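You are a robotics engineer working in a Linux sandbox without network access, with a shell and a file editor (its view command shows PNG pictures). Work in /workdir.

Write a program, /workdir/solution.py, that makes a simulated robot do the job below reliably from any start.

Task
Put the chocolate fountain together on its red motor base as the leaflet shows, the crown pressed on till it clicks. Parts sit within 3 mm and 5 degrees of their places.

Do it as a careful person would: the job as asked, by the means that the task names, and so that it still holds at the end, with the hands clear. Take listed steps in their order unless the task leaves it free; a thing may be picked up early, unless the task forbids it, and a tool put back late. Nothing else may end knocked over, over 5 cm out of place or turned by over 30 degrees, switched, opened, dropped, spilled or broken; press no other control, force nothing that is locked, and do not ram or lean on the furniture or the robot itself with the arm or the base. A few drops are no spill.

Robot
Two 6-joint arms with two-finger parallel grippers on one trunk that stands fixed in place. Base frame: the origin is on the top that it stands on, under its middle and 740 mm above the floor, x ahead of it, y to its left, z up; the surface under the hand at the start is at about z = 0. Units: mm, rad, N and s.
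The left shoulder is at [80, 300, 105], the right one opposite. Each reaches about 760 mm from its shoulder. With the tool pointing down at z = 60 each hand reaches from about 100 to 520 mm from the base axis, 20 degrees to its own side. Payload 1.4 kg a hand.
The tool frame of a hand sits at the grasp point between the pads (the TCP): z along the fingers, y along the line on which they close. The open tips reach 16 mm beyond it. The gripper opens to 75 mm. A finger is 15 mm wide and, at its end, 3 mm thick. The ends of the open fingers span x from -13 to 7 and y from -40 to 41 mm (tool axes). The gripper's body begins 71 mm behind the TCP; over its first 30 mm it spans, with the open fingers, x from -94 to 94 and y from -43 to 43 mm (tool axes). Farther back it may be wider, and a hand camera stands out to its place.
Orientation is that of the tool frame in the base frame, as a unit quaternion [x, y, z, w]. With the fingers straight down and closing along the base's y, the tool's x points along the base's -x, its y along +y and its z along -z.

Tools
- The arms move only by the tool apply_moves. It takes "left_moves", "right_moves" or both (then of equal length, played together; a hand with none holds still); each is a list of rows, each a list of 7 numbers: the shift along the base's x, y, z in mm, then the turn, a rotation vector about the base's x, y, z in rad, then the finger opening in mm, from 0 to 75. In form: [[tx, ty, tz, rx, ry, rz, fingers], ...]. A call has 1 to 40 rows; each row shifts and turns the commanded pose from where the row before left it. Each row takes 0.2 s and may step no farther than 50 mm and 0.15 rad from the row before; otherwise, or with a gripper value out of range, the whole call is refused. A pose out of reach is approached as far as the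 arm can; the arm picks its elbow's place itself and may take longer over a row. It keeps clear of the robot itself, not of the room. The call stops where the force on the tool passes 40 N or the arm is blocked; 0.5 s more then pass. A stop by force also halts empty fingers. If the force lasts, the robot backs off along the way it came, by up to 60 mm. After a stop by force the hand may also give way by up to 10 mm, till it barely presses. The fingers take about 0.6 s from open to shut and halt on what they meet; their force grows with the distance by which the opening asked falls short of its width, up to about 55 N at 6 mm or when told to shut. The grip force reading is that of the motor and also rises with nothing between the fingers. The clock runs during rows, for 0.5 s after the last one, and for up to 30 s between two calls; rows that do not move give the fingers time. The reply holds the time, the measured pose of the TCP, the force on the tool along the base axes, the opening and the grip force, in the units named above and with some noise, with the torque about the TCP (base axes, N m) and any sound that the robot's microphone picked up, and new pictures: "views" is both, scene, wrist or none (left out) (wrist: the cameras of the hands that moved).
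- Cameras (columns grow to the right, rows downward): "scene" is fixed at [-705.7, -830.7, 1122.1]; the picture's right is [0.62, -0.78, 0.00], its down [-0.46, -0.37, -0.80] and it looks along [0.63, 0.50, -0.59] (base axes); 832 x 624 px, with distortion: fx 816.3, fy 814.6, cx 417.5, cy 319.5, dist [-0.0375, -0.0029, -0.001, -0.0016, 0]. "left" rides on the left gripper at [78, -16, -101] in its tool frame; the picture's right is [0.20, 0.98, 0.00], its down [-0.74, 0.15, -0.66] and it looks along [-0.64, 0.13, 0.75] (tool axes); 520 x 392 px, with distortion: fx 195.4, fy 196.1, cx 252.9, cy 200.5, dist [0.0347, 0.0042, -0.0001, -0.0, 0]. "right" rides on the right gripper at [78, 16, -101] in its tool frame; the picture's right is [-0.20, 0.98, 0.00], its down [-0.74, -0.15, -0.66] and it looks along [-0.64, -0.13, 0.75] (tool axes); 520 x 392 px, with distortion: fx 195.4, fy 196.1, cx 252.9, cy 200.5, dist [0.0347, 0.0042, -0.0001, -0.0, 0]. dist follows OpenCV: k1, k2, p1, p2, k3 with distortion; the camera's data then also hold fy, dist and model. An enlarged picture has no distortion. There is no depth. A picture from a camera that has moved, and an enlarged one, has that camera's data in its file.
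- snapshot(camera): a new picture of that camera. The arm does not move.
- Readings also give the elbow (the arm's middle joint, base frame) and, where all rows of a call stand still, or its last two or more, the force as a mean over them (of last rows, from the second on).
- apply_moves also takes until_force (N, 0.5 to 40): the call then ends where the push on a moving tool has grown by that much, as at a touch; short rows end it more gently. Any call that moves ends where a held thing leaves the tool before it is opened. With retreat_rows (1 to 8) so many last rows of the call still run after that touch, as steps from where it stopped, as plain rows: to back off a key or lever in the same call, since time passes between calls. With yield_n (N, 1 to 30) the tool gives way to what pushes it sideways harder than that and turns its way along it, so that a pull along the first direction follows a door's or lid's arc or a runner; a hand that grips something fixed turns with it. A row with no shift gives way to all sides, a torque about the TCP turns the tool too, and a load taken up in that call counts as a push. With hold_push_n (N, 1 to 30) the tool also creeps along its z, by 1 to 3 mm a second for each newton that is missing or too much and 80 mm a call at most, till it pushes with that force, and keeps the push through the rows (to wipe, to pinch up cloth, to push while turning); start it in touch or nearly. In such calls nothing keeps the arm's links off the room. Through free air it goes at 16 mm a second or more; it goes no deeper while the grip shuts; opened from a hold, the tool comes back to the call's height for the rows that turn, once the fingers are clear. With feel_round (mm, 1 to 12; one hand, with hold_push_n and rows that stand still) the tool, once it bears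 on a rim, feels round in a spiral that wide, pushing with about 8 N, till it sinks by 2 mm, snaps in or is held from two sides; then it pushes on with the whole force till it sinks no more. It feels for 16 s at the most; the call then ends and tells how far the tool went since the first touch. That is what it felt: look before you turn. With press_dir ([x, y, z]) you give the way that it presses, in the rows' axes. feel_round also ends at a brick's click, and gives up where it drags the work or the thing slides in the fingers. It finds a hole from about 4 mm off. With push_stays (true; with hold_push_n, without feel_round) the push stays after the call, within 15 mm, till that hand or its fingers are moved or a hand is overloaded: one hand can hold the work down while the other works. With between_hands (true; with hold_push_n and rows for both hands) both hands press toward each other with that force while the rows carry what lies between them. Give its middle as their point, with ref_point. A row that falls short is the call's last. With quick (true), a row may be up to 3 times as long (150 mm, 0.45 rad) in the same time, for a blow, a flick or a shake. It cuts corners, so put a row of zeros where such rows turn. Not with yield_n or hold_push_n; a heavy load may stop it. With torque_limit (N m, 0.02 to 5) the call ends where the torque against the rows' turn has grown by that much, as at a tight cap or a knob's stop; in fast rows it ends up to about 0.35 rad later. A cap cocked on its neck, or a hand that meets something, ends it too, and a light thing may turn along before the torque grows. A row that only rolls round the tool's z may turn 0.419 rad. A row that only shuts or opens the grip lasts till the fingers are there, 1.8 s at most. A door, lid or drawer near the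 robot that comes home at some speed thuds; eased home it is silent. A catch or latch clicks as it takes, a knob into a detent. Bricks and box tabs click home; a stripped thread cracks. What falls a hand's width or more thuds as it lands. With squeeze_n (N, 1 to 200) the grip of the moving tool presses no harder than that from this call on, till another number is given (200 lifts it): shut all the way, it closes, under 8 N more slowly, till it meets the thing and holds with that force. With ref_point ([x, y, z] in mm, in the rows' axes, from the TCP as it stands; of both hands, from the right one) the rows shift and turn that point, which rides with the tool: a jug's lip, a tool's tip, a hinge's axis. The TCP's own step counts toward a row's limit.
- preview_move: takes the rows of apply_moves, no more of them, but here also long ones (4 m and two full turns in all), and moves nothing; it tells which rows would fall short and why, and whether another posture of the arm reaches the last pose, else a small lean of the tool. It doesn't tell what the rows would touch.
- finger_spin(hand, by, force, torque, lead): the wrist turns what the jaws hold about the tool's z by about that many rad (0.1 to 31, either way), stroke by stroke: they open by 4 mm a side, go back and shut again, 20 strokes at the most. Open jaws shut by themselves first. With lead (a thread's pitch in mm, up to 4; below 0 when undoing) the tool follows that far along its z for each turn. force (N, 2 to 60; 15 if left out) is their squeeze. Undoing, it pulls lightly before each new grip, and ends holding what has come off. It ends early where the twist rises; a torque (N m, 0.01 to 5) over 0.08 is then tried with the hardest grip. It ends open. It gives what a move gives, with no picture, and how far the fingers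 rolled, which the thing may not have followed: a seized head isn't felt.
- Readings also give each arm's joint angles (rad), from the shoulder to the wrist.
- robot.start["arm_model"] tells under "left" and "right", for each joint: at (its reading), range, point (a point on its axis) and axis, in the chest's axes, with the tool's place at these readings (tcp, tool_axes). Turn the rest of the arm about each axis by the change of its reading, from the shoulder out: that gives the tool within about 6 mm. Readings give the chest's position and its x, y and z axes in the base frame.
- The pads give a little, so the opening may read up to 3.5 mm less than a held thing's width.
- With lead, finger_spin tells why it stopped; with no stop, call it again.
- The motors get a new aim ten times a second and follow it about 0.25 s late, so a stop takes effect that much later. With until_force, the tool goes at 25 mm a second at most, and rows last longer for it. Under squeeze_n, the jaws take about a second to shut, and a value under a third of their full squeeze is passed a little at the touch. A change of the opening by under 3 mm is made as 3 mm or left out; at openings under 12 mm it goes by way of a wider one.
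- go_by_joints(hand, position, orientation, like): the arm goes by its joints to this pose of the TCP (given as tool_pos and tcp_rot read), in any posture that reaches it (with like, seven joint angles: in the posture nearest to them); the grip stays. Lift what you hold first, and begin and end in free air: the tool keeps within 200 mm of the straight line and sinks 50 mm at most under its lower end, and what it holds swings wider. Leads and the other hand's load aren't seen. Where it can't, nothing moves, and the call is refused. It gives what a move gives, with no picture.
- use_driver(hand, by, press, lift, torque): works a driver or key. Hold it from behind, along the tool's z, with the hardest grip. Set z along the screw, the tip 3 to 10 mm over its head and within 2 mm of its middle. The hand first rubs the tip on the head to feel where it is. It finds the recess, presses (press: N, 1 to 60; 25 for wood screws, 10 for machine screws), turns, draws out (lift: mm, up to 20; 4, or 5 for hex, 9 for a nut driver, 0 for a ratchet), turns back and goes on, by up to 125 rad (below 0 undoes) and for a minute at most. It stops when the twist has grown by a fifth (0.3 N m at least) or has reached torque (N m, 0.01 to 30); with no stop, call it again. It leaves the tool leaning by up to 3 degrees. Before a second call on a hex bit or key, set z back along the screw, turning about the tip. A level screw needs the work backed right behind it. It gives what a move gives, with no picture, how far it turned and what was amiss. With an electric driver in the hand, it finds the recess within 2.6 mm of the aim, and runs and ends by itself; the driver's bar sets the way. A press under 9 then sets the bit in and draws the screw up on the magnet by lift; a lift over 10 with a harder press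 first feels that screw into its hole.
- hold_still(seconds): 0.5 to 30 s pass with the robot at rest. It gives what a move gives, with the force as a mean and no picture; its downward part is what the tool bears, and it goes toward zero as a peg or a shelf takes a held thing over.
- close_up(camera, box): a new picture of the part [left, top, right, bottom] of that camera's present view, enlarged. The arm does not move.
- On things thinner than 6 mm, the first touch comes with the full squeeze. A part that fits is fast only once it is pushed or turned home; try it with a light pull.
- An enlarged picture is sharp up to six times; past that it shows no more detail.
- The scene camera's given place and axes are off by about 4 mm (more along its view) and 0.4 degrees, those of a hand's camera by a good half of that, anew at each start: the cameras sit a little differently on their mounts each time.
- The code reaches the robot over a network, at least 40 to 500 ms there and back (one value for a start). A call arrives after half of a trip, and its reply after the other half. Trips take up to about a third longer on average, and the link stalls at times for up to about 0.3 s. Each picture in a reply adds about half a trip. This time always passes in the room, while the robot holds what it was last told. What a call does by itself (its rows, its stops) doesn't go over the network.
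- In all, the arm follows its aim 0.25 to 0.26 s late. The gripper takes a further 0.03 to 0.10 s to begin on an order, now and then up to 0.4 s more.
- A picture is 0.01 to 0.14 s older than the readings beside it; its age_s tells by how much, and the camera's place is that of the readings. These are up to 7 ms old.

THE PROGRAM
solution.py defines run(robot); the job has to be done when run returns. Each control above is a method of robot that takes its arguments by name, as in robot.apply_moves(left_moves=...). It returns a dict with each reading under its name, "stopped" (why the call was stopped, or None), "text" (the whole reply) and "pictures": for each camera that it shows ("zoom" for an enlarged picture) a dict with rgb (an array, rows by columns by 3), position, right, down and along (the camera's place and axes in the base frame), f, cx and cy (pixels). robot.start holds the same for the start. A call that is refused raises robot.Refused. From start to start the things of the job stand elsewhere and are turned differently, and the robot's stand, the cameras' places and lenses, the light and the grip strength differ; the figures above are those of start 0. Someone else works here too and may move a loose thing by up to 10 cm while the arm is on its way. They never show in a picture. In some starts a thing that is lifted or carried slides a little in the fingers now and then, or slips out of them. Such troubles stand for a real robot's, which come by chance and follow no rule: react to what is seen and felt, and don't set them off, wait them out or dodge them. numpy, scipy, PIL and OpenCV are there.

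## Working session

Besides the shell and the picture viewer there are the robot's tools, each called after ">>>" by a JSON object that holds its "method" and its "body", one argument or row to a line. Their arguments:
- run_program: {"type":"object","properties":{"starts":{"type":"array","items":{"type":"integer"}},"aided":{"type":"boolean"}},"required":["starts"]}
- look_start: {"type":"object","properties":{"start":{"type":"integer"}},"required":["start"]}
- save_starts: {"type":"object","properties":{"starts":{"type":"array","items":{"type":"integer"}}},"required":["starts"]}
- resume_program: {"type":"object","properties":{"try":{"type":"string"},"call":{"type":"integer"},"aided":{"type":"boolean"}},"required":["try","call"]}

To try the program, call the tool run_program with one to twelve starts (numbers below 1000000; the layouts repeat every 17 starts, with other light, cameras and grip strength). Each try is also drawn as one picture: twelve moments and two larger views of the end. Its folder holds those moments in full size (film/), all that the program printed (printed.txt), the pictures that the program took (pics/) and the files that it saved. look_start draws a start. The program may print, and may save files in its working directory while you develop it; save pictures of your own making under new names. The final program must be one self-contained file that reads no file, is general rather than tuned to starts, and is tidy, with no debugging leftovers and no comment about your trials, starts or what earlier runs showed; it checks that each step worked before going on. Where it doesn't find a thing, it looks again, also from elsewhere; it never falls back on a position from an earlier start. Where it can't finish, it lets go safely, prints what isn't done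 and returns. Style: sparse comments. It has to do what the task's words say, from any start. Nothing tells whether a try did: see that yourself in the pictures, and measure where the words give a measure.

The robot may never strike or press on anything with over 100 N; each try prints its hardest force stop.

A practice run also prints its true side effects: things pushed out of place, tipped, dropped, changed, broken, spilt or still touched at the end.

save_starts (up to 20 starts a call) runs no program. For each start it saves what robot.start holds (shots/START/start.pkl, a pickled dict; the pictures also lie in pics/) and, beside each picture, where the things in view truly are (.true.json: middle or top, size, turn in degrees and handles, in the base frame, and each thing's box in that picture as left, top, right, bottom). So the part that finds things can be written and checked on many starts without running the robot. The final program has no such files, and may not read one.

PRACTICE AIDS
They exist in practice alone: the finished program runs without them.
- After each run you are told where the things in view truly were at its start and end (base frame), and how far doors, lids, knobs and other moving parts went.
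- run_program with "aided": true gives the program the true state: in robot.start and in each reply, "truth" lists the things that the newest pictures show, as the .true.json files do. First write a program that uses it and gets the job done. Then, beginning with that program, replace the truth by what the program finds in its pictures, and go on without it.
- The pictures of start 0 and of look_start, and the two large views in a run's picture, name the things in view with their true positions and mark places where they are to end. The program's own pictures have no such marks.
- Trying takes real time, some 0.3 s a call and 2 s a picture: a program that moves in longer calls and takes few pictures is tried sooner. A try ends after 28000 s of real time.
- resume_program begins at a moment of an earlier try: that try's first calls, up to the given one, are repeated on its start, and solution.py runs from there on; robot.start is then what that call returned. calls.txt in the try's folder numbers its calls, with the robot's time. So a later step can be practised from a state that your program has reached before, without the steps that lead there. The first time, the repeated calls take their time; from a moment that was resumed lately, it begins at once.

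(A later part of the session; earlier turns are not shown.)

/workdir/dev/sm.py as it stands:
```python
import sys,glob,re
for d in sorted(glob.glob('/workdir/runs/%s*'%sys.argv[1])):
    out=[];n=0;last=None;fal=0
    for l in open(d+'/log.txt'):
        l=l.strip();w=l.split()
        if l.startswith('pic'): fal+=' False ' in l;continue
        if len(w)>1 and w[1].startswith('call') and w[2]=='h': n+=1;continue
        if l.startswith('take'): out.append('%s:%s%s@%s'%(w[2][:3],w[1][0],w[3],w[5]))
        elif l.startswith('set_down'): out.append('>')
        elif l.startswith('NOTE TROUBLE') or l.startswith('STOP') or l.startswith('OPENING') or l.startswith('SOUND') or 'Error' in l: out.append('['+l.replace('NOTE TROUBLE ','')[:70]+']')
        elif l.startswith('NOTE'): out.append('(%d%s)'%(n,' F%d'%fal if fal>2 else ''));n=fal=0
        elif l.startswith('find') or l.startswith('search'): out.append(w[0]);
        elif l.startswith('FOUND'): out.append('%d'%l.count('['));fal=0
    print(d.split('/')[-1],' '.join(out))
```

>>> {"method": "run_program", "body": {
  "starts": [97,98,99,100,101,102,103,104,105,106,107,108],
  "aided": true
}}

```text
start 97: the program ran to its end; ended at 802 s after 509 calls; force stops 0; side effects: none; picture: runs/054_start97/film.png
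truly, at the start (base frame, mm): fountain motor base middle [320.0, 123.0, 51.0], turned 3.0 degrees; fountain basin middle [215.0, 364.0, 19.0], turned -97.0 degrees; fountain tower middle [393.0, -181.0, 77.0], turned 27.0 degrees; large fountain tier middle [157.0, 29.0, 17.0], turned -83.0 degrees; medium fountain tier middle [92.0, -132.0, 17.0], turned -128.0 degrees; small fountain tier middle [327.0, -91.0, 17.0], turned 86.0 degrees; fountain auger middle [459.0, 350.0, 11.0], turned -25.0 degrees; fountain crown middle [430.0, -42.0, 10.0], turned 27.0 degrees; black filter foam middle [425.0, -385.0, 45.0], turned -90.0 degrees; filter grid middle [285.0, -366.0, 50.0], turned -90.0 degrees; filter grid middle [285.0, -411.0, 50.0], turned -90.0 degrees; drip stand middle [285.0, -415.0, 13.0], turned -90.0 degrees; blue filter foam middle [425.0, -475.0, 45.0], turned -90.0 degrees; filter impeller middle [285.0, -459.0, 27.0], turned -90.0 degrees; chocolate fountain leaflet middle [635.0, 175.0, 133.0], turned -87.0 degrees; carbon cartridge middle [425.0, -560.0, 45.0], turned -90.0 degrees
truly, at the end (base frame, mm): fountain motor base middle [320.0, 123.0, 51.0], turned 3.0 degrees; fountain basin middle [319.0, 124.0, 85.0], turned 162.0 degrees; fountain tower middle [319.0, 124.0, 146.0], turned 67.0 degrees; large fountain tier middle [319.0, 124.0, 130.0], turned -73.0 degrees; medium fountain tier middle [319.0, 124.0, 162.0], turned -73.0 degrees; small fountain tier middle [319.0, 124.0, 192.0], turned 96.0 degrees; fountain auger middle [319.0, 124.0, 168.0], turned -21.0 degrees; fountain crown middle [319.0, 124.0, 224.0], turned -13.0 degrees; filter grid middle [285.0, -411.0, 50.0], turned -90.0 degrees; filter grid middle [285.0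, -366.0, 50.0], turned -90.0 degrees; filter impeller middle [285.0, -459.0, 27.0], turned -90.0 degrees; drip stand middle [285.0, -415.0, 13.0], turned -90.0 degrees; blue filter foam middle [425.0, -475.0, 45.0], turned -90.0 degrees; black filter foam middle [425.0, -385.0, 45.0], turned -90.0 degrees; carbon cartridge middle [425.0, -560.0, 45.0], turned -90.0 degrees; filter case middle [285.0, -640.0, 60.0], turned -90.0 degrees
DONE

start 98: the program ran to its end; ended at 847 s after 568 calls; force stops 0; side effects: none; picture: runs/054_start98/film.png
truly, at the start (base frame, mm): fountain motor base middle [327.0, -187.0, 51.0], turned -89.0 degrees; fountain basin middle [221.0, 128.0, 19.0], turned 169.0 degrees; fountain tower middle [202.0, -37.0, 77.0], turned 54.0 degrees; large fountain tier middle [60.0, -134.0, 17.0], turned -8.0 degrees; medium fountain tier middle [219.0, -345.0, 17.0], turned -177.0 degrees; small fountain tier middle [398.0, -359.0, 17.0], turned -19.0 degrees; fountain auger middle [393.0, 111.0, 11.0], turned -4.0 degrees; fountain crown middle [291.0, -469.0, 10.0], turned -148.0 degrees; black filter foam middle [325.0, -535.0, 45.0], turned -90.0 degrees; chocolate fountain leaflet middle [533.0, -55.0, 133.0], turned -90.0 degrees; filter grid middle [185.0, -516.0, 50.0], turned -90.0 degrees; filter grid middle [185.0, -561.0, 50.0], turned -90.0 degrees; carbon cartridge middle [325.0, -710.0, 45.0], turned -90.0 degrees
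truly, at the end (base frame, mm): fountain motor base middle [327.0, -187.0, 51.0], turned -89.0 degrees; fountain basin middle [327.0, -187.0, 85.0], turned 129.0 degrees; fountain tower middle [327.0, -187.0, 146.0], turned 14.0 degrees; large fountain tier middle [326.0, -188.0, 130.0], turned -10.0 degrees; medium fountain tier middle [327.0, -186.0, 162.0], turned -177.0 degrees; small fountain tier middle [326.0, -187.0, 192.0], turned 1.0 degrees; fountain auger middle [326.0, -187.0, 168.0], turned -54.0 degrees; fountain crown middle [327.0, -187.0, 224.0], turned -69.0 degrees; filter grid middle [185.0, -516.0, 50.0], turned -90.0 degrees; black filter foam middle [325.0, -535.0, 45.0], turned -90.0 degrees; filter grid middle [185.0, -561.0, 50.0], turned -90.0 degrees; blue filter foam middle [325.0, -625.0, 45.0], turned -90.0 degrees; filter impeller middle [185.0, -609.0, 27.0], turned -90.0 degrees; drip stand middle [185.0, -565.0, 13.0], turned -90.0 degrees; carbon cartridge middle [325.0, -710.0, 45.0], turned -90.0 degrees
DONE

start 99: the program ran to its end; ended at 782 s after 585 calls; force stops 0; side effects: none; picture: runs/054_start99/film.png
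truly, at the start (base frame, mm): fountain motor base middle [239.0, 235.0, 51.0], turned -157.0 degrees; fountain basin middle [196.0, 520.0, 19.0], turned -5.0 degrees; fountain tower middle [455.0, 302.0, 77.0], turned -162.0 degrees; large fountain tier middle [182.0, 18.0, 17.0], turned -27.0 degrees; medium fountain tier middle [431.0, 54.0, 17.0], turned -161.0 degrees; small fountain tier middle [384.0, -72.0, 17.0], turned -80.0 degrees; fountain auger middle [360.0, 516.0, 11.0], turned 3.0 degrees; fountain crown middle [502.0, -72.0, 10.0], turned -101.0 degrees; black filter foam middle [425.0, -285.0, 45.0], turned -90.0 degrees; blue filter foam middle [425.0, -375.0, 45.0], turned -90.0 degrees; filter grid middle [285.0, -311.0, 50.0], turned -90.0 degrees; filter grid middle [285.0, -266.0, 50.0], turned -90.0 degrees; filter impeller middle [285.0, -359.0, 27.0], turned -90.0 degrees; drip stand middle [285.0, -315.0, 13.0], turned -90.0 degrees; carbon cartridge middle [425.0, -460.0, 45.0], turned -90.0 degrees; chocolate fountain leaflet middle [625.0, 193.0, 133.0], turned -90.0 degrees
truly, at the end (base frame, mm): fountain motor base middle [239.0, 235.0, 51.0], turned -157.0 degrees; fountain basin middle [239.0, 235.0, 85.0], turned -65.0 degrees; fountain tower middle [239.0, 235.0, 146.0], turned -132.0 degrees; large fountain tier middle [239.0, 235.0, 130.0], turned 48.0 degrees; medium fountain tier middle [240.0, 235.0, 162.0], turned -157.0 degrees; small fountain tier middle [239.0, 235.0, 192.0], turned -52.0 degrees; fountain auger middle [239.0, 234.0, 168.0], turned 86.0 degrees; fountain crown middle [239.0, 235.0, 224.0], turned -81.0 degrees; filter case middle [285.0, -540.0, 60.0], turned -90.0 degrees; filter impeller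 middle [285.0, -359.0, 27.0], turned -90.0 degrees; filter grid middle [285.0, -311.0, 50.0], turned -90.0 degrees; carbon cartridge middle [425.0, -460.0, 45.0], turned -90.0 degrees; blue filter foam middle [425.0, -375.0, 45.0], turned -90.0 degrees; drip stand middle [285.0, -315.0, 13.0], turned -90.0 degrees; black filter foam middle [425.0, -285.0, 45.0], turned -90.0 degrees; filter lid middle [425.0, -655.0, 28.0], turned -90.0 degrees
DONE

start 100: the program ran to its end; ended at 677 s after 516 calls; force stops 0; side effects: none; picture: runs/054_start100/film.png
truly, at the start (base frame, mm): fountain motor base middle [328.0, 142.0, 51.0], turned -76.0 degrees; fountain basin middle [277.0, 362.0, 19.0], turned 103.0 degrees; fountain tower middle [442.0, 3.0, 77.0], turned -48.0 degrees; large fountain tier middle [154.0, -14.0, 17.0], turned 88.0 degrees; medium fountain tier middle [251.0, -170.0, 17.0], turned 167.0 degrees; small fountain tier middle [462.0, -131.0, 17.0], turned -113.0 degrees; fountain auger middle [482.0, 209.0, 11.0], turned -9.0 degrees; fountain crown middle [257.0, -276.0, 10.0], turned -83.0 degrees; black filter foam middle [425.0, -385.0, 45.0], turned -90.0 degrees; filter grid middle [285.0, -366.0, 50.0], turned -90.0 degrees; filter grid middle [285.0, -411.0, 50.0], turned -90.0 degrees; drip stand middle [285.0, -415.0, 13.0], turned -90.0 degrees; blue filter foam middle [425.0, -475.0, 45.0], turned -90.0 degrees; filter impeller middle [285.0, -459.0, 27.0], turned -90.0 degrees; carbon cartridge middle [425.0, -560.0, 45.0], turned -90.0 degrees; chocolate fountain leaflet middle [631.0, 95.0, 133.0], turned -88.0 degrees
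truly, at the end (base frame, mm): fountain motor base middle [328.0, 142.0, 51.0], turned -76.0 degrees; fountain basin middle [327.0, 142.0, 85.0], turned 33.0 degrees; fountain tower middle [327.0, 141.0, 146.0], turned -28.0 degrees; large fountain tier middle [328.0, 141.0, 130.0], turned 127.0 degrees; medium fountain tier middle [328.0, 141.0, 162.0], turned -151.0 degrees; small fountain tier middle [327.0, 141.0, 192.0], turned -93.0 degrees; fountain auger middle [327.0, 142.0, 168.0], turned -14.0 degrees; fountain crown middle [327.0, 141.0, 224.0], turned -42.0 degrees; filter grid middle [285.0, -411.0, 50.0], turned -90.0 degrees; filter grid middle [285.0, -366.0, 50.0], turned -90.0 degrees; filter impeller middle [285.0, -459.0, 27.0], turned -90.0 degrees; drip stand middle [285.0, -415.0, 13.0], turned -90.0 degrees; blue filter foam middle [425.0, -475.0, 45.0], turned -90.0 degrees; black filter foam middle [425.0, -385.0, 45.0], turned -90.0 degrees; carbon cartridge middle [425.0, -560.0, 45.0], turned -90.0 degrees; filter case middle [285.0, -640.0, 60.0], turned -90.0 degrees
DONE

start 101: the program ran to its end; ended at 877 s after 556 calls; force stops 0; side effects: none; picture: runs/054_start101/film.png
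truly, at the start (base frame, mm): fountain motor base middle [231.0, -104.0, 51.0], turned 81.0 degrees; fountain basin middle [168.0, 133.0, 19.0], turned -74.0 degrees; fountain tower middle [370.0, -102.0, 77.0], turned -176.0 degrees; large fountain tier middle [196.0, -287.0, 17.0], turned -104.0 degrees; medium fountain tier middle [436.0, -472.0, 17.0], turned 149.0 degrees; small fountain tier middle [349.0, -258.0, 17.0], turned -59.0 degrees; fountain auger middle [362.0, 125.0, 11.0], turned 3.0 degrees; fountain crown middle [242.0, -422.0, 10.0], turned -1.0 degrees; chocolate fountain leaflet middle [580.0, -129.0, 133.0], turned -92.0 degrees; black filter foam middle [375.0, -635.0, 45.0], turned -90.0 degrees; filter grid middle [235.0, -616.0, 50.0], turned -90.0 degrees; filter grid middle [235.0, -661.0, 50.0], turned -90.0 degrees; drip stand middle [235.0, -665.0, 13.0], turned -90.0 degrees; blue filter foam middle [375.0, -725.0, 45.0], turned -90.0 degrees
truly, at the end (base frame, mm): fountain motor base middle [231.0, -104.0, 51.0], turned 81.0 degrees; fountain basin middle [230.0, -104.0, 85.0], turned -103.0 degrees; fountain tower middle [230.0, -105.0, 146.0], turned -115.0 degrees; large fountain tier middle [230.0, -105.0, 130.0], turned -26.0 degrees; medium fountain tier middle [230.0, -105.0, 162.0], turned -132.0 degrees; small fountain tier middle [230.0, -105.0, 192.0], turned -51.0 degrees; fountain auger middle [230.0, -103.0, 168.0], turned -61.0 degrees; fountain crown middle [230.0, -105.0, 224.0], turned 23.0 degrees; filter grid middle [235.0, -616.0, 50.0], turned -90.0 degrees; filter grid middle [235.0, -661.0, 50.0], turned -90.0 degrees; black filter foam middle [375.0, -635.0, 45.0], turned -90.0 degrees; drip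 stand middle [235.0, -665.0, 13.0], turned -90.0 degrees; filter impeller middle [235.0, -709.0, 27.0], turned -90.0 degrees; blue filter foam middle [375.0, -725.0, 45.0], turned -90.0 degrees
DONE

start 102: the program ran to its end; ended at 878 s after 530 calls; force stops 0; side effects: none; picture: runs/054_start102/film.png
truly, at the start (base frame, mm): fountain motor base middle [421.0, 123.0, 51.0], turned 3.0 degrees; fountain basin middle [263.0, 355.0, 19.0], turned 56.0 degrees; fountain tower middle [249.0, 188.0, 77.0], turned 126.0 degrees; large fountain tier middle [222.0, -20.0, 17.0], turned 34.0 degrees; medium fountain tier middle [294.0, -258.0, 17.0], turned 140.0 degrees; small fountain tier middle [371.0, -41.0, 17.0], turned 116.0 degrees; fountain auger middle [477.0, 298.0, 11.0], turned 7.0 degrees; fountain crown middle [577.0, -210.0, 10.0], turned 4.0 degrees; black filter foam middle [425.0, -385.0, 45.0], turned -90.0 degrees; filter grid middle [285.0, -366.0, 50.0], turned -90.0 degrees; filter grid middle [285.0, -411.0, 50.0], turned -90.0 degrees; drip stand middle [285.0, -415.0, 13.0], turned -90.0 degrees; blue filter foam middle [425.0, -475.0, 45.0], turned -90.0 degrees; filter impeller middle [285.0, -459.0, 27.0], turned -90.0 degrees; chocolate fountain leaflet middle [624.0, 145.0, 133.0], turned -91.0 degrees; carbon cartridge middle [425.0, -560.0, 45.0], turned -90.0 degrees
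truly, at the end (base frame, mm): fountain motor base middle [421.0, 123.0, 51.0], turned 3.0 degrees; fountain basin middle [422.0, 123.0, 85.0], turned 6.0 degrees; fountain tower middle [421.0, 123.0, 146.0], turned 106.0 degrees; large fountain tier middle [422.0, 123.0, 130.0], turned 64.0 degrees; medium fountain tier middle [422.0, 123.0, 162.0], turned 176.0 degrees; small fountain tier middle [421.0, 124.0, 192.0], turned 116.0 degrees; fountain auger middle [421.0, 123.0, 168.0], turned -13.0 degrees; fountain crown middle [421.0, 123.0, 224.0], turned 44.0 degrees; filter grid middle [285.0, -411.0, 50.0], turned -90.0 degrees; filter grid middle [285.0, -366.0, 50.0], turned -90.0 degrees; filter impeller middle [285.0, -459.0, 27.0], turned -90.0 degrees; drip stand middle [285.0, -415.0, 13.0], turned -90.0 degrees; blue filter foam middle [425.0, -475.0, 45.0], turned -90.0 degrees; black filter foam middle [425.0, -385.0, 45.0], turned -90.0 degrees; carbon cartridge middle [425.0, -560.0, 45.0], turned -90.0 degrees; filter case middle [285.0, -640.0, 60.0], turned -90.0 degrees
DONE

start 103: the program ran to its end; ended at 799 s after 555 calls; force stops 0; side effects: none; picture: runs/054_start103/film.png
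truly, at the start (base frame, mm): fountain motor base middle [306.0, 423.0, 51.0], turned -97.0 degrees; fountain basin middle [188.0, 643.0, 19.0], turned 29.0 degrees; fountain tower middle [466.0, 373.0, 77.0], turned 22.0 degrees; large fountain tier middle [359.0, 217.0, 17.0], turned -101.0 degrees; medium fountain tier middle [90.0, 121.0, 17.0], turned -155.0 degrees; small fountain tier middle [338.0, 84.0, 17.0], turned 72.0 degrees; fountain auger middle [387.0, 683.0, 11.0], turned -36.0 degrees; fountain crown middle [464.0, 252.0, 10.0], turned 89.0 degrees; carbon cartridge middle [425.0, -260.0, 45.0], turned -90.0 degrees; blue filter foam middle [425.0, -175.0, 45.0], turned -90.0 degrees; filter case middle [285.0, -340.0, 60.0], turned -90.0 degrees; filter lid middle [425.0, -455.0, 28.0], turned -90.0 degrees; black filter foam middle [425.0, -85.0, 45.0], turned -90.0 degrees; filter grid middle [285.0, -111.0, 50.0], turned -90.0 degrees; aquarium filter leaflet middle [631.0, -340.0, 133.0], turned -90.0 degrees; drip stand middle [285.0, -115.0, 13.0], turned -90.0 degrees
truly, at the end (base frame, mm): fountain motor base middle [306.0, 423.0, 51.0], turned -97.0 degrees; fountain basin middle [305.0, 423.0, 85.0], turned 8.0 degrees; fountain tower middle [305.0, 422.0, 146.0], turned -19.0 degrees; large fountain tier middle [305.0, 423.0, 130.0], turned -71.0 degrees; medium fountain tier middle [306.0, 422.0, 162.0], turned -96.0 degrees; small fountain tier middle [306.0, 422.0, 192.0], turned 131.0 degrees; fountain auger middle [306.0, 423.0, 168.0], turned 38.0 degrees; fountain crown middle [305.0, 422.0, 224.0], turned 119.0 degrees; filter case middle [285.0, -340.0, 60.0], turned -90.0 degrees; filter lid middle [425.0, -455.0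, 28.0], turned -90.0 degrees; carbon cartridge middle [425.0, -260.0, 45.0], turned -90.0 degrees; filter impeller middle [285.0, -159.0, 27.0], turned -90.0 degrees; blue filter foam middle [425.0, -175.0, 45.0], turned -90.0 degrees; filter grid middle [285.0, -111.0, 50.0], turned -90.0 degrees; aquarium filter leaflet middle [631.0, -340.0, 133.0], turned -90.0 degrees
DONE

start 104: the program ran to its end; ended at 807 s after 514 calls; force stops 0; side effects: none; picture: runs/054_start104/film.png
truly, at the start (base frame, mm): fountain motor base middle [387.0, 240.0, 51.0], turned -108.0 degrees; fountain basin middle [218.0, 485.0, 19.0], turned 122.0 degrees; fountain tower middle [334.0, 63.0, 77.0], turned 170.0 degrees; large fountain tier middle [198.0, 61.0, 17.0], turned 104.0 degrees; medium fountain tier middle [218.0, -104.0, 17.0], turned -7.0 degrees; small fountain tier middle [440.0, 49.0, 17.0], turned 155.0 degrees; fountain auger middle [454.0, 460.0, 11.0], turned 15.0 degrees; fountain crown middle [332.0, -148.0, 10.0], turned 56.0 degrees; black filter foam middle [425.0, -285.0, 45.0], turned -90.0 degrees; blue filter foam middle [425.0, -375.0, 45.0], turned -90.0 degrees; filter grid middle [285.0, -311.0, 50.0], turned -90.0 degrees; filter grid middle [285.0, -266.0, 50.0], turned -90.0 degrees; filter impeller middle [285.0, -359.0, 27.0], turned -90.0 degrees; drip stand middle [285.0, -315.0, 13.0], turned -90.0 degrees; carbon cartridge middle [425.0, -460.0, 45.0], turned -90.0 degrees; chocolate fountain leaflet middle [628.0, 273.0, 133.0], turned -87.0 degrees
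truly, at the end (base frame, mm): fountain motor base middle [387.0, 240.0, 51.0], turned -108.0 degrees; fountain basin middle [386.0, 241.0, 85.0], turned 72.0 degrees; fountain tower middle [387.0, 241.0, 146.0], turned -159.0 degrees; large fountain tier middle [388.0, 240.0, 130.0], turned 134.0 degrees; medium fountain tier middle [387.0, 241.0, 162.0], turned 53.0 degrees; small fountain tier middle [387.0, 241.0, 192.0], turned 165.0 degrees; fountain auger middle [387.0, 240.0, 168.0], turned 7.0 degrees; fountain crown middle [387.0, 241.0, 224.0], turned 106.0 degrees; filter case middle [285.0, -540.0, 60.0], turned -90.0 degrees; filter impeller middle [285.0, -359.0, 27.0], turned -90.0 degrees; filter grid middle [285.0, -311.0, 50.0], turned -90.0 degrees; carbon cartridge middle [425.0, -460.0, 45.0], turned -90.0 degrees; blue filter foam middle [425.0, -375.0, 45.0], turned -90.0 degrees; filter grid middle [285.0, -266.0, 50.0], turned -90.0 degrees; drip stand middle [285.0, -315.0, 13.0], turned -90.0 degrees; black filter foam middle [425.0, -285.0, 45.0], turned -90.0 degrees
DONE

start 105: the program ran to its end; ended at 756 s after 526 calls; force stops 0; side effects: none; picture: runs/054_start105/film.png
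truly, at the start (base frame, mm): fountain motor base middle [211.0, 12.0, 51.0], turned 1.0 degrees; fountain basin middle [227.0, 270.0, 19.0], turned -90.0 degrees; fountain tower middle [413.0, -91.0, 77.0], turned -48.0 degrees; large fountain tier middle [159.0, -162.0, 17.0], turned -151.0 degrees; medium fountain tier middle [291.0, -350.0, 17.0], turned 37.0 degrees; small fountain tier middle [507.0, -297.0, 17.0], turned -107.0 degrees; fountain auger middle [441.0, 290.0, 11.0], turned -11.0 degrees; fountain crown middle [408.0, -361.0, 10.0], turned -14.0 degrees; black filter foam middle [425.0, -485.0, 45.0], turned -90.0 degrees; filter grid middle [285.0, -466.0, 50.0], turned -90.0 degrees; filter grid middle [285.0, -511.0, 50.0], turned -90.0 degrees; drip stand middle [285.0, -515.0, 13.0], turned -90.0 degrees; blue filter foam middle [425.0, -575.0, 45.0], turned -90.0 degrees; filter impeller middle [285.0, -559.0, 27.0], turned -90.0 degrees; chocolate fountain leaflet middle [622.0, 50.0, 133.0], turned -86.0 degrees; carbon cartridge middle [425.0, -660.0, 45.0], turned -90.0 degrees
truly, at the end (base frame, mm): fountain basin middle [210.0, 12.0, 85.0], turned -180.0 degrees; fountain tower middle [210.0, 13.0, 146.0], turned -18.0 degrees; large fountain tier middle [210.0, 13.0, 130.0], turned 174.0 degrees; medium fountain tier middle [210.0, 12.0, 162.0], turned 137.0 degrees; small fountain tier middle [210.0, 13.0, 192.0], turned -47.0 degrees; fountain auger middle [211.0, 12.0, 168.0], turned -45.0 degrees; fountain crown middle [210.0, 13.0, 224.0], turned 51.0 degrees; filter grid middle [285.0, -466.0, 50.0], turned -90.0 degrees; filter grid middle [285.0, -511.0, 50.0], turned -90.0 degrees; filter impeller middle [285.0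, -559.0, 27.0], turned -90.0 degrees; drip stand middle [285.0, -515.0, 13.0], turned -90.0 degrees; black filter foam middle [425.0, -485.0, 45.0], turned -90.0 degrees; blue filter foam middle [425.0, -575.0, 45.0], turned -90.0 degrees; carbon cartridge middle [425.0, -660.0, 45.0], turned -90.0 degrees; filter case middle [285.0, -740.0, 60.0], turned -90.0 degrees
DONE

start 106: the program ran to its end; ended at 1083 s after 708 calls; force stops 0; side effects: none; picture: runs/054_start106/film.png
truly, at the start (base frame, mm): fountain motor base middle [275.0, 188.0, 51.0], turned 153.0 degrees; fountain basin middle [326.0, 415.0, 19.0], turned -5.0 degrees; fountain tower middle [434.0, 88.0, 77.0], turned -167.0 degrees; large fountain tier middle [239.0, -90.0, 17.0], turned -128.0 degrees; medium fountain tier middle [281.0, -264.0, 17.0], turned -144.0 degrees; small fountain tier middle [510.0, -248.0, 17.0], turned -8.0 degrees; fountain auger middle [457.0, 321.0, 11.0], turned 0.0 degrees; fountain crown middle [396.0, -87.0, 10.0], turned 130.0 degrees; black filter foam middle [425.0, -385.0, 45.0], turned -90.0 degrees; filter grid middle [285.0, -366.0, 50.0], turned -90.0 degrees; filter grid middle [285.0, -411.0, 50.0], turned -90.0 degrees; drip stand middle [285.0, -415.0, 13.0], turned -90.0 degrees; blue filter foam middle [425.0, -475.0, 45.0], turned -90.0 degrees; filter impeller middle [285.0, -459.0, 27.0], turned -90.0 degrees; chocolate fountain leaflet middle [596.0, 136.0, 133.0], turned -94.0 degrees; carbon cartridge middle [425.0, -560.0, 45.0], turned -90.0 degrees
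truly, at the end (base frame, mm): fountain motor base middle [275.0, 188.0, 51.0], turned 153.0 degrees; fountain basin middle [274.0, 188.0, 85.0], turned -53.0 degrees; fountain tower middle [275.0, 188.0, 146.0], turned -147.0 degrees; large fountain tier middle [275.0, 188.0, 130.0], turned -90.0 degrees; medium fountain tier middle [276.0, 189.0, 162.0], turned -105.0 degrees; small fountain tier middle [275.0, 189.0, 192.0], turned 29.0 degrees; fountain auger middle [275.0, 188.0, 168.0], turned -43.0 degrees; fountain crown middle [275.0, 188.0, 224.0], turned 140.0 degrees; filter grid middle [285.0, -411.0, 50.0], turned -90.0 degrees; filter grid middle [285.0, -366.0, 50.0], turned -90.0 degrees; filter impeller middle [285.0, -459.0, 27.0], turned -90.0 degrees; drip stand middle [285.0, -415.0, 13.0], turned -90.0 degrees; blue filter foam middle [425.0, -475.0, 45.0], turned -90.0 degrees; black filter foam middle [425.0, -385.0, 45.0], turned -90.0 degrees; carbon cartridge middle [425.0, -560.0, 45.0], turned -90.0 degrees; filter case middle [285.0, -640.0, 60.0], turned -90.0 degrees
DONE

start 107: the program ran to its end; ended at 764 s after 485 calls; force stops 0; side effects: none; picture: runs/054_start107/film.png
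truly, at the start (base frame, mm): fountain motor base middle [297.0, 206.0, 51.0], turned -19.0 degrees; fountain basin middle [306.0, 479.0, 19.0], turned -27.0 degrees; fountain tower middle [422.0, 65.0, 77.0], turned 73.0 degrees; large fountain tier middle [234.0, 14.0, 17.0], turned 58.0 degrees; medium fountain tier middle [200.0, -166.0, 17.0], turned 164.0 degrees; small fountain tier middle [487.0, -64.0, 17.0], turned -21.0 degrees; fountain auger middle [464.0, 394.0, 11.0], turned -11.0 degrees; fountain crown middle [477.0, 146.0, 10.0], turned 0.0 degrees; black filter foam middle [425.0, -285.0, 45.0], turned -90.0 degrees; blue filter foam middle [425.0, -375.0, 45.0], turned -90.0 degrees; filter grid middle [285.0, -311.0, 50.0], turned -90.0 degrees; filter grid middle [285.0, -266.0, 50.0], turned -90.0 degrees; filter impeller middle [285.0, -359.0, 27.0], turned -90.0 degrees; drip stand middle [285.0, -315.0, 13.0], turned -90.0 degrees; carbon cartridge middle [425.0, -460.0, 45.0], turned -90.0 degrees; chocolate fountain leaflet middle [633.0, 261.0, 133.0], turned -90.0 degrees
truly, at the end (base frame, mm): fountain motor base middle [297.0, 206.0, 51.0], turned -19.0 degrees; fountain basin middle [297.0, 207.0, 85.0], turned -77.0 degrees; fountain tower middle [298.0, 207.0, 146.0], turned 63.0 degrees; large fountain tier middle [298.0, 207.0, 130.0], turned 86.0 degrees; medium fountain tier middle [298.0, 208.0, 162.0], turned -145.0 degrees; small fountain tier middle [297.0, 207.0, 192.0], turned -2.0 degrees; fountain auger middle [297.0, 206.0, 168.0], turned -22.0 degrees; fountain crown middle [298.0, 207.0, 224.0], turned 57.0 degrees; filter impeller middle [285.0, -359.0, 27.0], turned -90.0 degrees; filter grid middle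 [285.0, -311.0, 50.0], turned -90.0 degrees; filter case middle [285.0, -540.0, 60.0], turned -90.0 degrees; carbon cartridge middle [425.0, -460.0, 45.0], turned -90.0 degrees; filter grid middle [285.0, -266.0, 50.0], turned -90.0 degrees; blue filter foam middle [425.0, -375.0, 45.0], turned -90.0 degrees; drip stand middle [285.0, -315.0, 13.0], turned -90.0 degrees; black filter foam middle [425.0, -285.0, 45.0], turned -90.0 degrees
DONE

start 108: the program ran to its end; ended at 797 s after 565 calls; force stops 0; side effects: none; picture: runs/054_start108/film.png
truly, at the start (base frame, mm): fountain motor base middle [320.0, 220.0, 51.0], turned -90.0 degrees; fountain basin middle [296.0, 444.0, 19.0], turned 92.0 degrees; fountain tower middle [456.0, 123.0, 77.0], turned -121.0 degrees; large fountain tier middle [106.0, 137.0, 17.0], turned 159.0 degrees; medium fountain tier middle [213.0, -97.0, 17.0], turned -169.0 degrees; small fountain tier middle [453.0, -23.0, 17.0], turned -135.0 degrees; fountain auger middle [489.0, 395.0, 11.0], turned 3.0 degrees; fountain crown middle [287.0, 15.0, 10.0], turned -1.0 degrees; black filter foam middle [425.0, -285.0, 45.0], turned -90.0 degrees; blue filter foam middle [425.0, -375.0, 45.0], turned -90.0 degrees; filter grid middle [285.0, -311.0, 50.0], turned -90.0 degrees; filter grid middle [285.0, -266.0, 50.0], turned -90.0 degrees; filter impeller middle [285.0, -359.0, 27.0], turned -90.0 degrees; drip stand middle [285.0, -315.0, 13.0], turned -90.0 degrees; carbon cartridge middle [425.0, -460.0, 45.0], turned -90.0 degrees; chocolate fountain leaflet middle [633.0, 257.0, 133.0], turned -88.0 degrees
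truly, at the end (base frame, mm): fountain motor base middle [320.0, 220.0, 51.0], turned -90.0 degrees; fountain basin middle [321.0, 220.0, 85.0], turned 53.0 degrees; fountain tower middle [320.0, 220.0, 146.0], turned -160.0 degrees; large fountain tier middle [321.0, 219.0, 130.0], turned 169.0 degrees; medium fountain tier middle [321.0, 219.0, 162.0], turned -111.0 degrees; small fountain tier middle [320.0, 220.0, 192.0], turned -107.0 degrees; fountain auger middle [320.0, 220.0, 168.0], turned -13.0 degrees; fountain crown middle [320.0, 220.0, 224.0], turned 39.0 degrees; filter case middle [285.0, -540.0, 60.0], turned -90.0 degrees; filter impeller middle [285.0, -359.0, 27.0], turned -90.0 degrees; filter grid middle [285.0, -311.0, 50.0], turned -90.0 degrees; carbon cartridge middle [425.0, -460.0, 45.0], turned -90.0 degrees; blue filter foam middle [425.0, -375.0, 45.0], turned -90.0 degrees; filter grid middle [285.0, -266.0, 50.0], turned -90.0 degrees; drip stand middle [285.0, -315.0, 13.0], turned -90.0 degrees; black filter foam middle [425.0, -285.0, 45.0], turned -90.0 degrees
DONE
```

```bash
cd /workdir; python dev/sm.py 054
```

```text
054_start100 find 8 bas:l30@22 (6) tow:r50@73 (17) lar:l48@161 (12) med:l42@220 (8) sma:l42@271 (9) aug:l-90@340 > aug:l90@370 (14) cro:l42@447 [SOUND 506 snap] (13)
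054_start101 find 8 bas:r30@21 (7) tow:r42@76 (7) lar:r6@134 > lar:l48@164 (12) med:r42@231 (8) sma:r42@288 (10) aug:l90@352 (17) cro:r42@444 [STOP 455 stopped in row 4 (right hand): the held thing left the tool; ] [OPENING 455 38.7 0.0] [the crown slipped in the fingers call 455] search (1) find cro:r90@475 (0) [the crown has turned over call 477] cro:r35@481 (0) [SOUND 545 snap] (16 F8)
054_start102 find 8 bas:l30@21 (6) tow:r58@73 (5) lar:l48@126 (11) med:l48@194 (9) sma:l42@255 (5) aug:l-90@298 > aug:l80@332 (14) cro:r35@421 > cro:l42@454 [SOUND 519 snap] (15)
054_start103 find 8 bas:l30@21 (5) tow:l42@70 (12) lar:l48@143 (11) med:l35@210 (12) sma:l42@285 (6) aug:l-70@335 > aug:l80@371 (25) cro:l42@492 [SOUND 543 snap] (13)
054_start104 find 8 bas:l20@21 (6) tow:l42@73 (17) lar:l48@158 (11) med:l42@223 (8) sma:l42@279 (5) aug:l90@329 > aug:l90@362 (11) cro:l42@432 [SOUND 502 snap] (16)
054_start105 find 8 bas:l20@21 (6) tow:r42@75 (11) lar:l44@149 (11) med:r42@215 (8) sma:r42@267 (31) aug:l90@371 (21) cro:r42@462 [SOUND 517 snap] (18)
054_start106 find 8 bas:l30@22 [STOP 35 stopped in row 7 (left hand): the held thing left the tool; th] [OPENING 35 25.2 5.9] [the basin slipped in the fingers call 35] search (0) find bas:l20@50 (5) tow:r50@96 (5) lar:l48@142 (13) med:l48@214 (9) sma:r35@274 > sma:l42@303 [the small would not go on call 509] (53) (6) aug:l80@553 (12) cro:l42@636 [SOUND 698 snap] (16)
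054_start107 find 8 bas:l30@21 (7) tow:l42@76 (7) lar:l48@131 (12) med:l42@199 [the medium is not where it should be call 204] search find med:l35@208 (11) sma:l42@271 (10) aug:l90@322 (23) cro:l42@426 [SOUND 476 snap] (15)
054_start108 find 8 bas:l30@22 (6) tow:r58@73 [STOP 90 stopped in row 6 (right hand): the held thing left the tool; t] [OPENING 90 43.5 37.8] [the tower slipped in the fingers call 90] (1) > tow:r58@110 [OPENING 128 42.8 38.0] [the tower slipped in the fingers call 128] (0) > tow:l42@146 (6) lar:r35@196 > lar:l48@227 (11) med:l42@292 (11) sma:l42@358 (8) aug:l80@418 (11) cro:l42@498 [SOUND 553 snap] (13)
054_start97 find 8 bas:l20@21 (11) tow:r42@91 (7) lar:l48@146 (12) med:l42@216 (8) sma:l42@272 (12) aug:l90@341 (11) cro:l42@418 [SOUND 498 snap] (20 F4)
054_start98 find 8 bas:r30@21 (5) tow:r42@72 (9) lar:l20@130 > lar:r48@160 (11) med:r6@222 [the medium is not where it should be call 227] search find med:r6@248 > med:r35@278 (8) sma:r42@333 (9) aug:l90@389 (14) cro:r35@467 > cro:r42@501 [SOUND 557 snap] (14)
054_start99 find 8 bas:l20@21 (6) tow:l42@72 (8) lar:l44@131 [the large is not where it should be call 134] search find lar:l44@136 (11) med:l42@202 (9) sma:l42@257 (30) aug:l-70@388 > aug:r90@418 (14) cro:l42@504 [SOUND 574 snap] (17)
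```

```bash
cd /workdir; grep -n "  small call" runs/054_start106/log.txt | cut -c1-175 | head -64
```

```text
430:  small call329 h 164.2 err [-1.3 -1.1] lean 0.7 -> 135.5 F [-0.2  0.   0.5] lag [ 23.1 -11.9  15.9 -22.3 -28.4 -17.5] grip 38.6 [233.0, 267.0] 0
437:  small call333 h 137.2 err [-1.3  1.6] lean 0.6 -> 135.5 F [1.2 0.4 0.3] lag [ 10.1  -4.8   7.3 -18.4 -12.7  -6.6] grip 38.6 [206.0, 239.0] 0
444:  small call337 h 135.9 err [0.4 1.3] lean 0.7 -> 135.5 F [-0.1 -0.6 -0.2] lag [  9.1  14.1 -19.8  -5.5 -14.8  -9.6] grip 38.6 [205.0, 238.0] 0
451:  small call341 h 139.8 err [-0.7  0.6] lean 0.8 -> 135.5 F [-0.1 -0.1 -0.4] lag [  7.5  -2.  -12.9  -1.  -12.8  -8.6] grip 38.6 [208.0, 242.0] 1
458:  small call345 h 136.7 err [ 0.9 -0.9] lean 0.7 -> 135.5 F [0.7 0.1 0.6] lag [ 12.5  12.9  -5.4   2.7 -14.8 -10. ] grip 38.6 [206.0, 239.0] 0
465:  small call349 h 138.2 err [-0.6  1.1] lean 0.5 -> 135.5 F [-0.1 -0.2 -1.2] lag [  5.   -2.9 -17.5   1.1  -7.9  -4.6] grip 38.6 [207.0, 240.0] 0
472:  small call353 h 138.1 err [-0.3  1.1] lean 0.6 -> 135.5 F [-0.2  0.2 -0.9] lag [  3.3  16.8 -17.3  -5.   -8.9  -6.7] grip 38.6 [207.0, 240.0] 0
479:  small call357 h 137.6 err [-0.7  0.8] lean 0.6 -> 135.5 F [-0.1  0.1  1. ] lag [  3.7   8.   -7.    0.  -10.1  -8.3] grip 38.6 [206.0, 240.0] 0
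486:  small call361 h 136.5 err [0.1 0.7] lean 0.7 -> 135.5 F [-0.8  0.7 -2.1] lag [ -1.3  11.3 -17.   -6.1  -6.9  -6.3] grip 38.6 [205.0, 239.0] 0
493:  small call365 h 139.7 err [-1.3  0.8] lean 0.7 -> 135.5 F [0.7 0.2 0.3] lag [-0.4  0.6 -4.  -8.3 -8.7 -7.5] grip 38.6 [208.0, 242.0] 1
500:  small call369 h 136.3 err [0.7 0.1] lean 0.8 -> 135.5 F [-0.7  0.3 -1.5] lag [ 3.2  9.6 -5.5 -6.2 -9.6 -7.9] grip 38.6 [205.0, 239.0] 0
507:  small call373 h 139.4 err [-1.1 -0. ] lean 0.6 -> 135.5 F [ 0.  -0.9 -0.4] lag [ 1.3 -1.2 -3.9 -5.7 -6.4 -6.7] grip 38.6 [208.0, 242.0] 1
508:  small call374 h 135.5 err [ 0.7 -0.1] lean 2.0 -> -135.5 F [-0.9  0.1  1.5] lag [ 1.9 10.4 11.8  1.6 -3.7 -1.4] grip 38.6 [202.0, 240.0] 3
515:  small call378 h 136.6 err [-0.1  0.7] lean 0.5 -> 135.5 F [-0.9  0.1 -0.7] lag [  5.3   9.4 -17.    0.4 -10.4  -4.8] grip 38.6 [205.0, 239.0] 0
522:  small call382 h 140.2 err [-1.9  0.2] lean 0.6 -> 135.5 F [ 0.9 -0.3 -1.2] lag [ -0.4  -2.4 -11.2  -3.7  -6.2  -6.3] grip 38.6 [209.0, 242.0] 0
529:  small call386 h 136.2 err [-1.9 -0.4] lean 0.7 -> 135.5 F [ 0.3 -0.5  0.5] lag [  9.   18.2   0.1 -12.6 -11.   -9. ] grip 38.6 [205.0, 238.0] 0
536:  small call390 h 137.1 err [0.6 0.1] lean 0.7 -> 135.5 F [0.  0.2 0.2] lag [  1.7   6.9 -15.4  -5.4  -6.3  -4.7] grip 38.6 [206.0, 240.0] 0
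543:  small call394 h 139.7 err [-0.8  0.2] lean 0.7 -> 135.5 F [-0.1 -0.1 -0.2] lag [ 6.4 -5.   5.7  1.3 -8.4 -6.7] grip 38.6 [208.0, 242.0] 1
544:  small call395 h 135.5 err [-0.2 -0.1] lean 1.3 -> -135.5 F [-0.3  0.1  1.6] lag [  5.5  -0.   19.7 -14.5  -7.4  -6.9] grip 38.6 [203.0, 239.0] 2
551:  small call399 h 139.5 err [ 0.9 -1.7] lean 0.5 -> 135.5 F [-0.5  0.9 -2.3] lag [ 12.6   5.4  -9.1  -2.4 -10.8  -9. ] grip 38.6 [208.0, 242.0] 0
558:  small call403 h 140.6 err [-0.5 -1.6] lean 0.8 -> 135.5 F [ 0.2  0.  -0.5] lag [13.  -1.2 10.9 -8.3 -8.9 -7.6] grip 38.6 [209.0, 243.0] 1
565:  small call407 h 137.3 err [-0.3 -1.8] lean 0.6 -> 135.5 F [0.2 1.2 0. ] lag [ 20.4  13.5   5.2  -6.2 -12.1 -10.1] grip 38.6 [206.0, 240.0] 0
572:  small call411 h 138.7 err [1.6 0.9] lean 0.4 -> 135.5 F [-0.8 -0.2 -0.5] lag [10.2  4.8 -6.2 -6.9 -6.6 -7. ] grip 38.6 [208.0, 241.0] 0
579:  small call415 h 138.3 err [-0.7  0.8] lean 0.4 -> 135.5 F [-0.3  0.2  0.7] lag [ 8.4 -2.4  6.1 -6.7 -9.3 -8.4] grip 38.6 [207.0, 241.0] 0
586:  small call419 h 138.2 err [ 1.1 -0. ] lean 0.4 -> 135.5 F [-0.3  0.  -1.2] lag [10.6  7.4 -9.6 -7.5 -8.6 -8.3] grip 38.6 [207.0, 240.0] 0
587:  small call420 h 136.1 err [ 1.4 -0.6] lean 1.6 -> -135.5 F [0.  0.3 2.2] lag [ 14.3   5.9  21.8 -12.5  -7.6  -7.1] grip 38.6 [204.0, 240.0] 1
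594:  small call424 h 138.7 err [-1.7 -1. ] lean 0.8 -> 135.5 F [ 0.   0.3 -1.5] lag [ 14.    6.9  -7.1  -3.2 -10.   -9.1] grip 38.6 [207.0, 241.0] 1
601:  small call428 h 138.9 err [-2.3  0.4] lean 0.8 -> 135.5 F [ 0.3 -0.4  0.5] lag [ 22.7  -6.4  13.2 -18.5 -15.7 -10.6] grip 38.6 [208.0, 241.0] 0
608:  small call432 h 137.7 err [-3.5  0.7] lean 0.7 -> 135.5 F [-0.1 -0.1  0.3] lag [ 11.5   2.    4.5 -17.8  -8.   -8. ] grip 38.6 [207.0, 240.0] 1
615:  small call436 h 136.0 err [-2.   0.6] lean 0.9 -> 135.5 F [-0.8  0.3 -0.6] lag [  9.7  10.7 -15.3 -17.9  -7.4  -7.3] grip 38.6 [205.0, 239.0] 1
616:  small call437 h 136.5 err [ 1.  -0.3] lean 2.0 -> -135.5 F [ 0.  -0.3  3.7] lag [ 15.7   7.6  18.6  -3.   -8.7 -10.3] grip 38.6 [204.0, 241.0] 2
623:  small call441 h 136.9 err [0.6 0.7] lean 0.8 -> 135.5 F [ 0.1  1.1 -1.6] lag [ 11.7   5.5 -10.3  -3.9  -9.5  -8.5] grip 38.6 [205.0, 239.0] 0
630:  small call445 h 138.1 err [1.  0.8] lean 0.6 -> 135.5 F [ 0.8 -0.1  0.8] lag [  0.7  -5.9   9.4 -15.8  -4.1  -5.1] grip 38.6 [207.0, 240.0] 0
637:  small call449 h 139.9 err [-0.1  0.2] lean 0.8 -> 135.5 F [ 0.4 -1.2  0.7] lag [  7.    2.9  -2.5  -6.2 -10.2 -10. ] grip 38.6 [208.0, 242.0] 1
644:  small call453 h 137.9 err [ 0.8 -1.2] lean 0.8 -> 135.5 F [-1.  -0.7  0.5] lag [ 8.1 10.1  7.5 -6.4 -8.2 -7.2] grip 38.6 [207.0, 240.0] 0
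645:  small call454 h 136.5 err [ 1.7 -1.3] lean 2.0 -> -135.5 F [1.2 0.1 3.7] lag [11.9 13.6 17.2 -5.9 -9.5 -9.5] grip 38.6 [204.0, 240.0] 2
652:  small call458 h 136.8 err [-0.6 -1.1] lean 1.2 -> 135.5 F [ 0.2  0.5 -2.6] lag [  5.4   5.8 -11.8  -1.7  -4.6  -4.8] grip 38.6 [205.0, 239.0] 1
659:  small call462 h 138.5 err [-0.6  0.8] lean 0.8 -> 135.5 F [0.5 0.3 0.8] lag [  7.6  -1.3   6.7 -12.   -5.5  -4.2] grip 38.6 [207.0, 241.0] 1
666:  small call466 h 139.1 err [-0.9  0.6] lean 0.9 -> 135.5 F [-0.7 -0.2 -0.1] lag [ 5.5 -3.  10.4 -8.1 -5.9 -5.9] grip 38.6 [207.0, 242.0] 1
667:  small call467 h 136.1 err [1.4 0.1] lean 2.0 -> -135.5 F [0.6 0.1 3.1] lag [ 9.7  7.7 17.4 -2.5 -5.6 -6.3] grip 38.6 [204.0, 240.0] 2
674:  small call471 h 136.6 err [-0.  -0.8] lean 0.9 -> 135.5 F [-0.2  0.1 -1. ] lag [ 14.6  10.  -18.1   4.9  -8.4  -8.1] grip 38.6 [205.0, 239.0] 1
681:  small call475 h 139.6 err [-0.1 -0.1] lean 0.8 -> 135.5 F [ 0.3 -0.1 -0.7] lag [13.7  4.5 -9.6 -0.1 -5.2 -7.5] grip 38.6 [208.0, 242.0] 1
688:  small call479 h 138.4 err [-0.4  0.6] lean 0.7 -> 135.5 F [-0.2 -0.2 -0.4] lag [18.7  4.4  7.7 -6.3 -8.  -8. ] grip 38.6 [207.0, 241.0] 0
695:  small call483 h 137.3 err [-0.6  1.4] lean 0.7 -> 135.5 F [-1.  0.  0.] lag [ 15.2   3.4   6.1 -13.7  -6.9  -7.3] grip 38.6 [206.0, 240.0] 0
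696:  small call484 h 136.6 err [1.1 0.9] lean 1.6 -> -135.5 F [-1.4  0.4  3.4] lag [ 9.6  4.4 23.  -9.  -2.5 -7.3] grip 38.6 [204.0, 241.0] 2
703:  small call488 h 135.9 err [-0.   1.2] lean 0.6 -> 135.5 F [ 0.1 -0.8 -0.3] lag [ 10.6  10.2 -22.2  10.7  -6.9  -6.3] grip 38.6 [205.0, 238.0] 0
710:  small call492 h 139.0 err [-0.7  0.2] lean 0.6 -> 135.5 F [-0.1 -0.4 -0.6] lag [  5.9   7.4 -12.4   7.   -7.5  -7.7] grip 38.6 [208.0, 241.0] 0
717:  small call496 h 139.0 err [-0.8 -0.4] lean 0.5 -> 135.5 F [-0.4  0.1  0.5] lag [ 2.7 -3.7  8.6  0.3 -5.2 -6.7] grip 38.6 [208.0, 241.0] 0
724:  small call500 h 139.0 err [-0.7 -0.4] lean 0.6 -> 135.5 F [0.6 0.6 0.8] lag [ 1.9 -5.6 10.5 -0.6 -5.7 -6.9] grip 38.6 [208.0, 241.0] 0
731:  small call504 h 139.0 err [-0.8 -0.4] lean 0.6 -> 135.5 F [ 0.2 -0.1 -0.1] lag [ 0.8 -6.1 11.3 -0.4 -5.4 -7. ] grip 38.6 [208.0, 241.0] 0
738:  small call508 h 138.3 err [-2.1 -1.6] lean 0.6 -> 135.5 F [0.4 1.  0.5] lag [ 4.7 -0.4  6.8 -0.2 -5.5 -7.6] grip 38.6 [207.0, 241.0] 0
739:  small call509 h 136.0 err [-0.4 -1.6] lean 1.9 -> -135.5 F [0.3 1.4 3.7] lag [ 9.1  9.2 16.5  2.5 -6.4 -7.2] grip 38.6 [203.0, 241.0] 2
765:  small call525 h 136.5 err [-0.6 -1.6] lean 2.4 -> 135.5 F [-0.4  1.1  3.3] lag [ 12.3  10.7  15.3   2.3 -10.5  -7.2] grip 38.6 [203.0, 240.0] 2
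772:  small call529 h 138.1 err [-2.1 -1.3] lean 0.3 -> 135.5 F [-0.2 -0.3 -1.4] lag [ 19.3  11.1 -11.1   2.5 -19.9 -13.3] grip 38.6 [206.0, 240.0] 0
779:  small call533 h 136.9 err [-1.3 -0.5] lean 0.3 -> 135.5 F [ 0.  -0.4 -0.5] lag [ 16.8  12.    3.7  -9.6 -11.1  -9.5] grip 38.6 [205.0, 239.0] 0
786:  small call537 h 136.5 err [-1.   0.3] lean 0.4 -> 135.5 F [ 0.2  0.1 -0.5] lag [ 14.4   3.2 -16.5 -10.9 -10.5  -9. ] grip 38.6 [205.0, 238.0] 0
787:  small call538 h 130.6 err [-1.4 -0.3] lean 0.3 -> -135.5 F [0.4 0.5 0.4] lag [ 12.    0.8  11.3 -12.   -8.7  -8.6] grip 38.6 [199.0, 233.0] 1
794:  small call542 h 106.2 err [-0.5 -1. ] lean 0.5 -> 0.0 F [ 0.4 -0.2  2.5] lag [ 14.4   0.8   8.3  -5.5 -13.9 -12.6] grip 38.6 [175.0, 209.0] 1
803:  small call550 h 106.1 err [-0.6  0.4] lean 0.1 -> -1.0 [175.0, 208.0] 0
```

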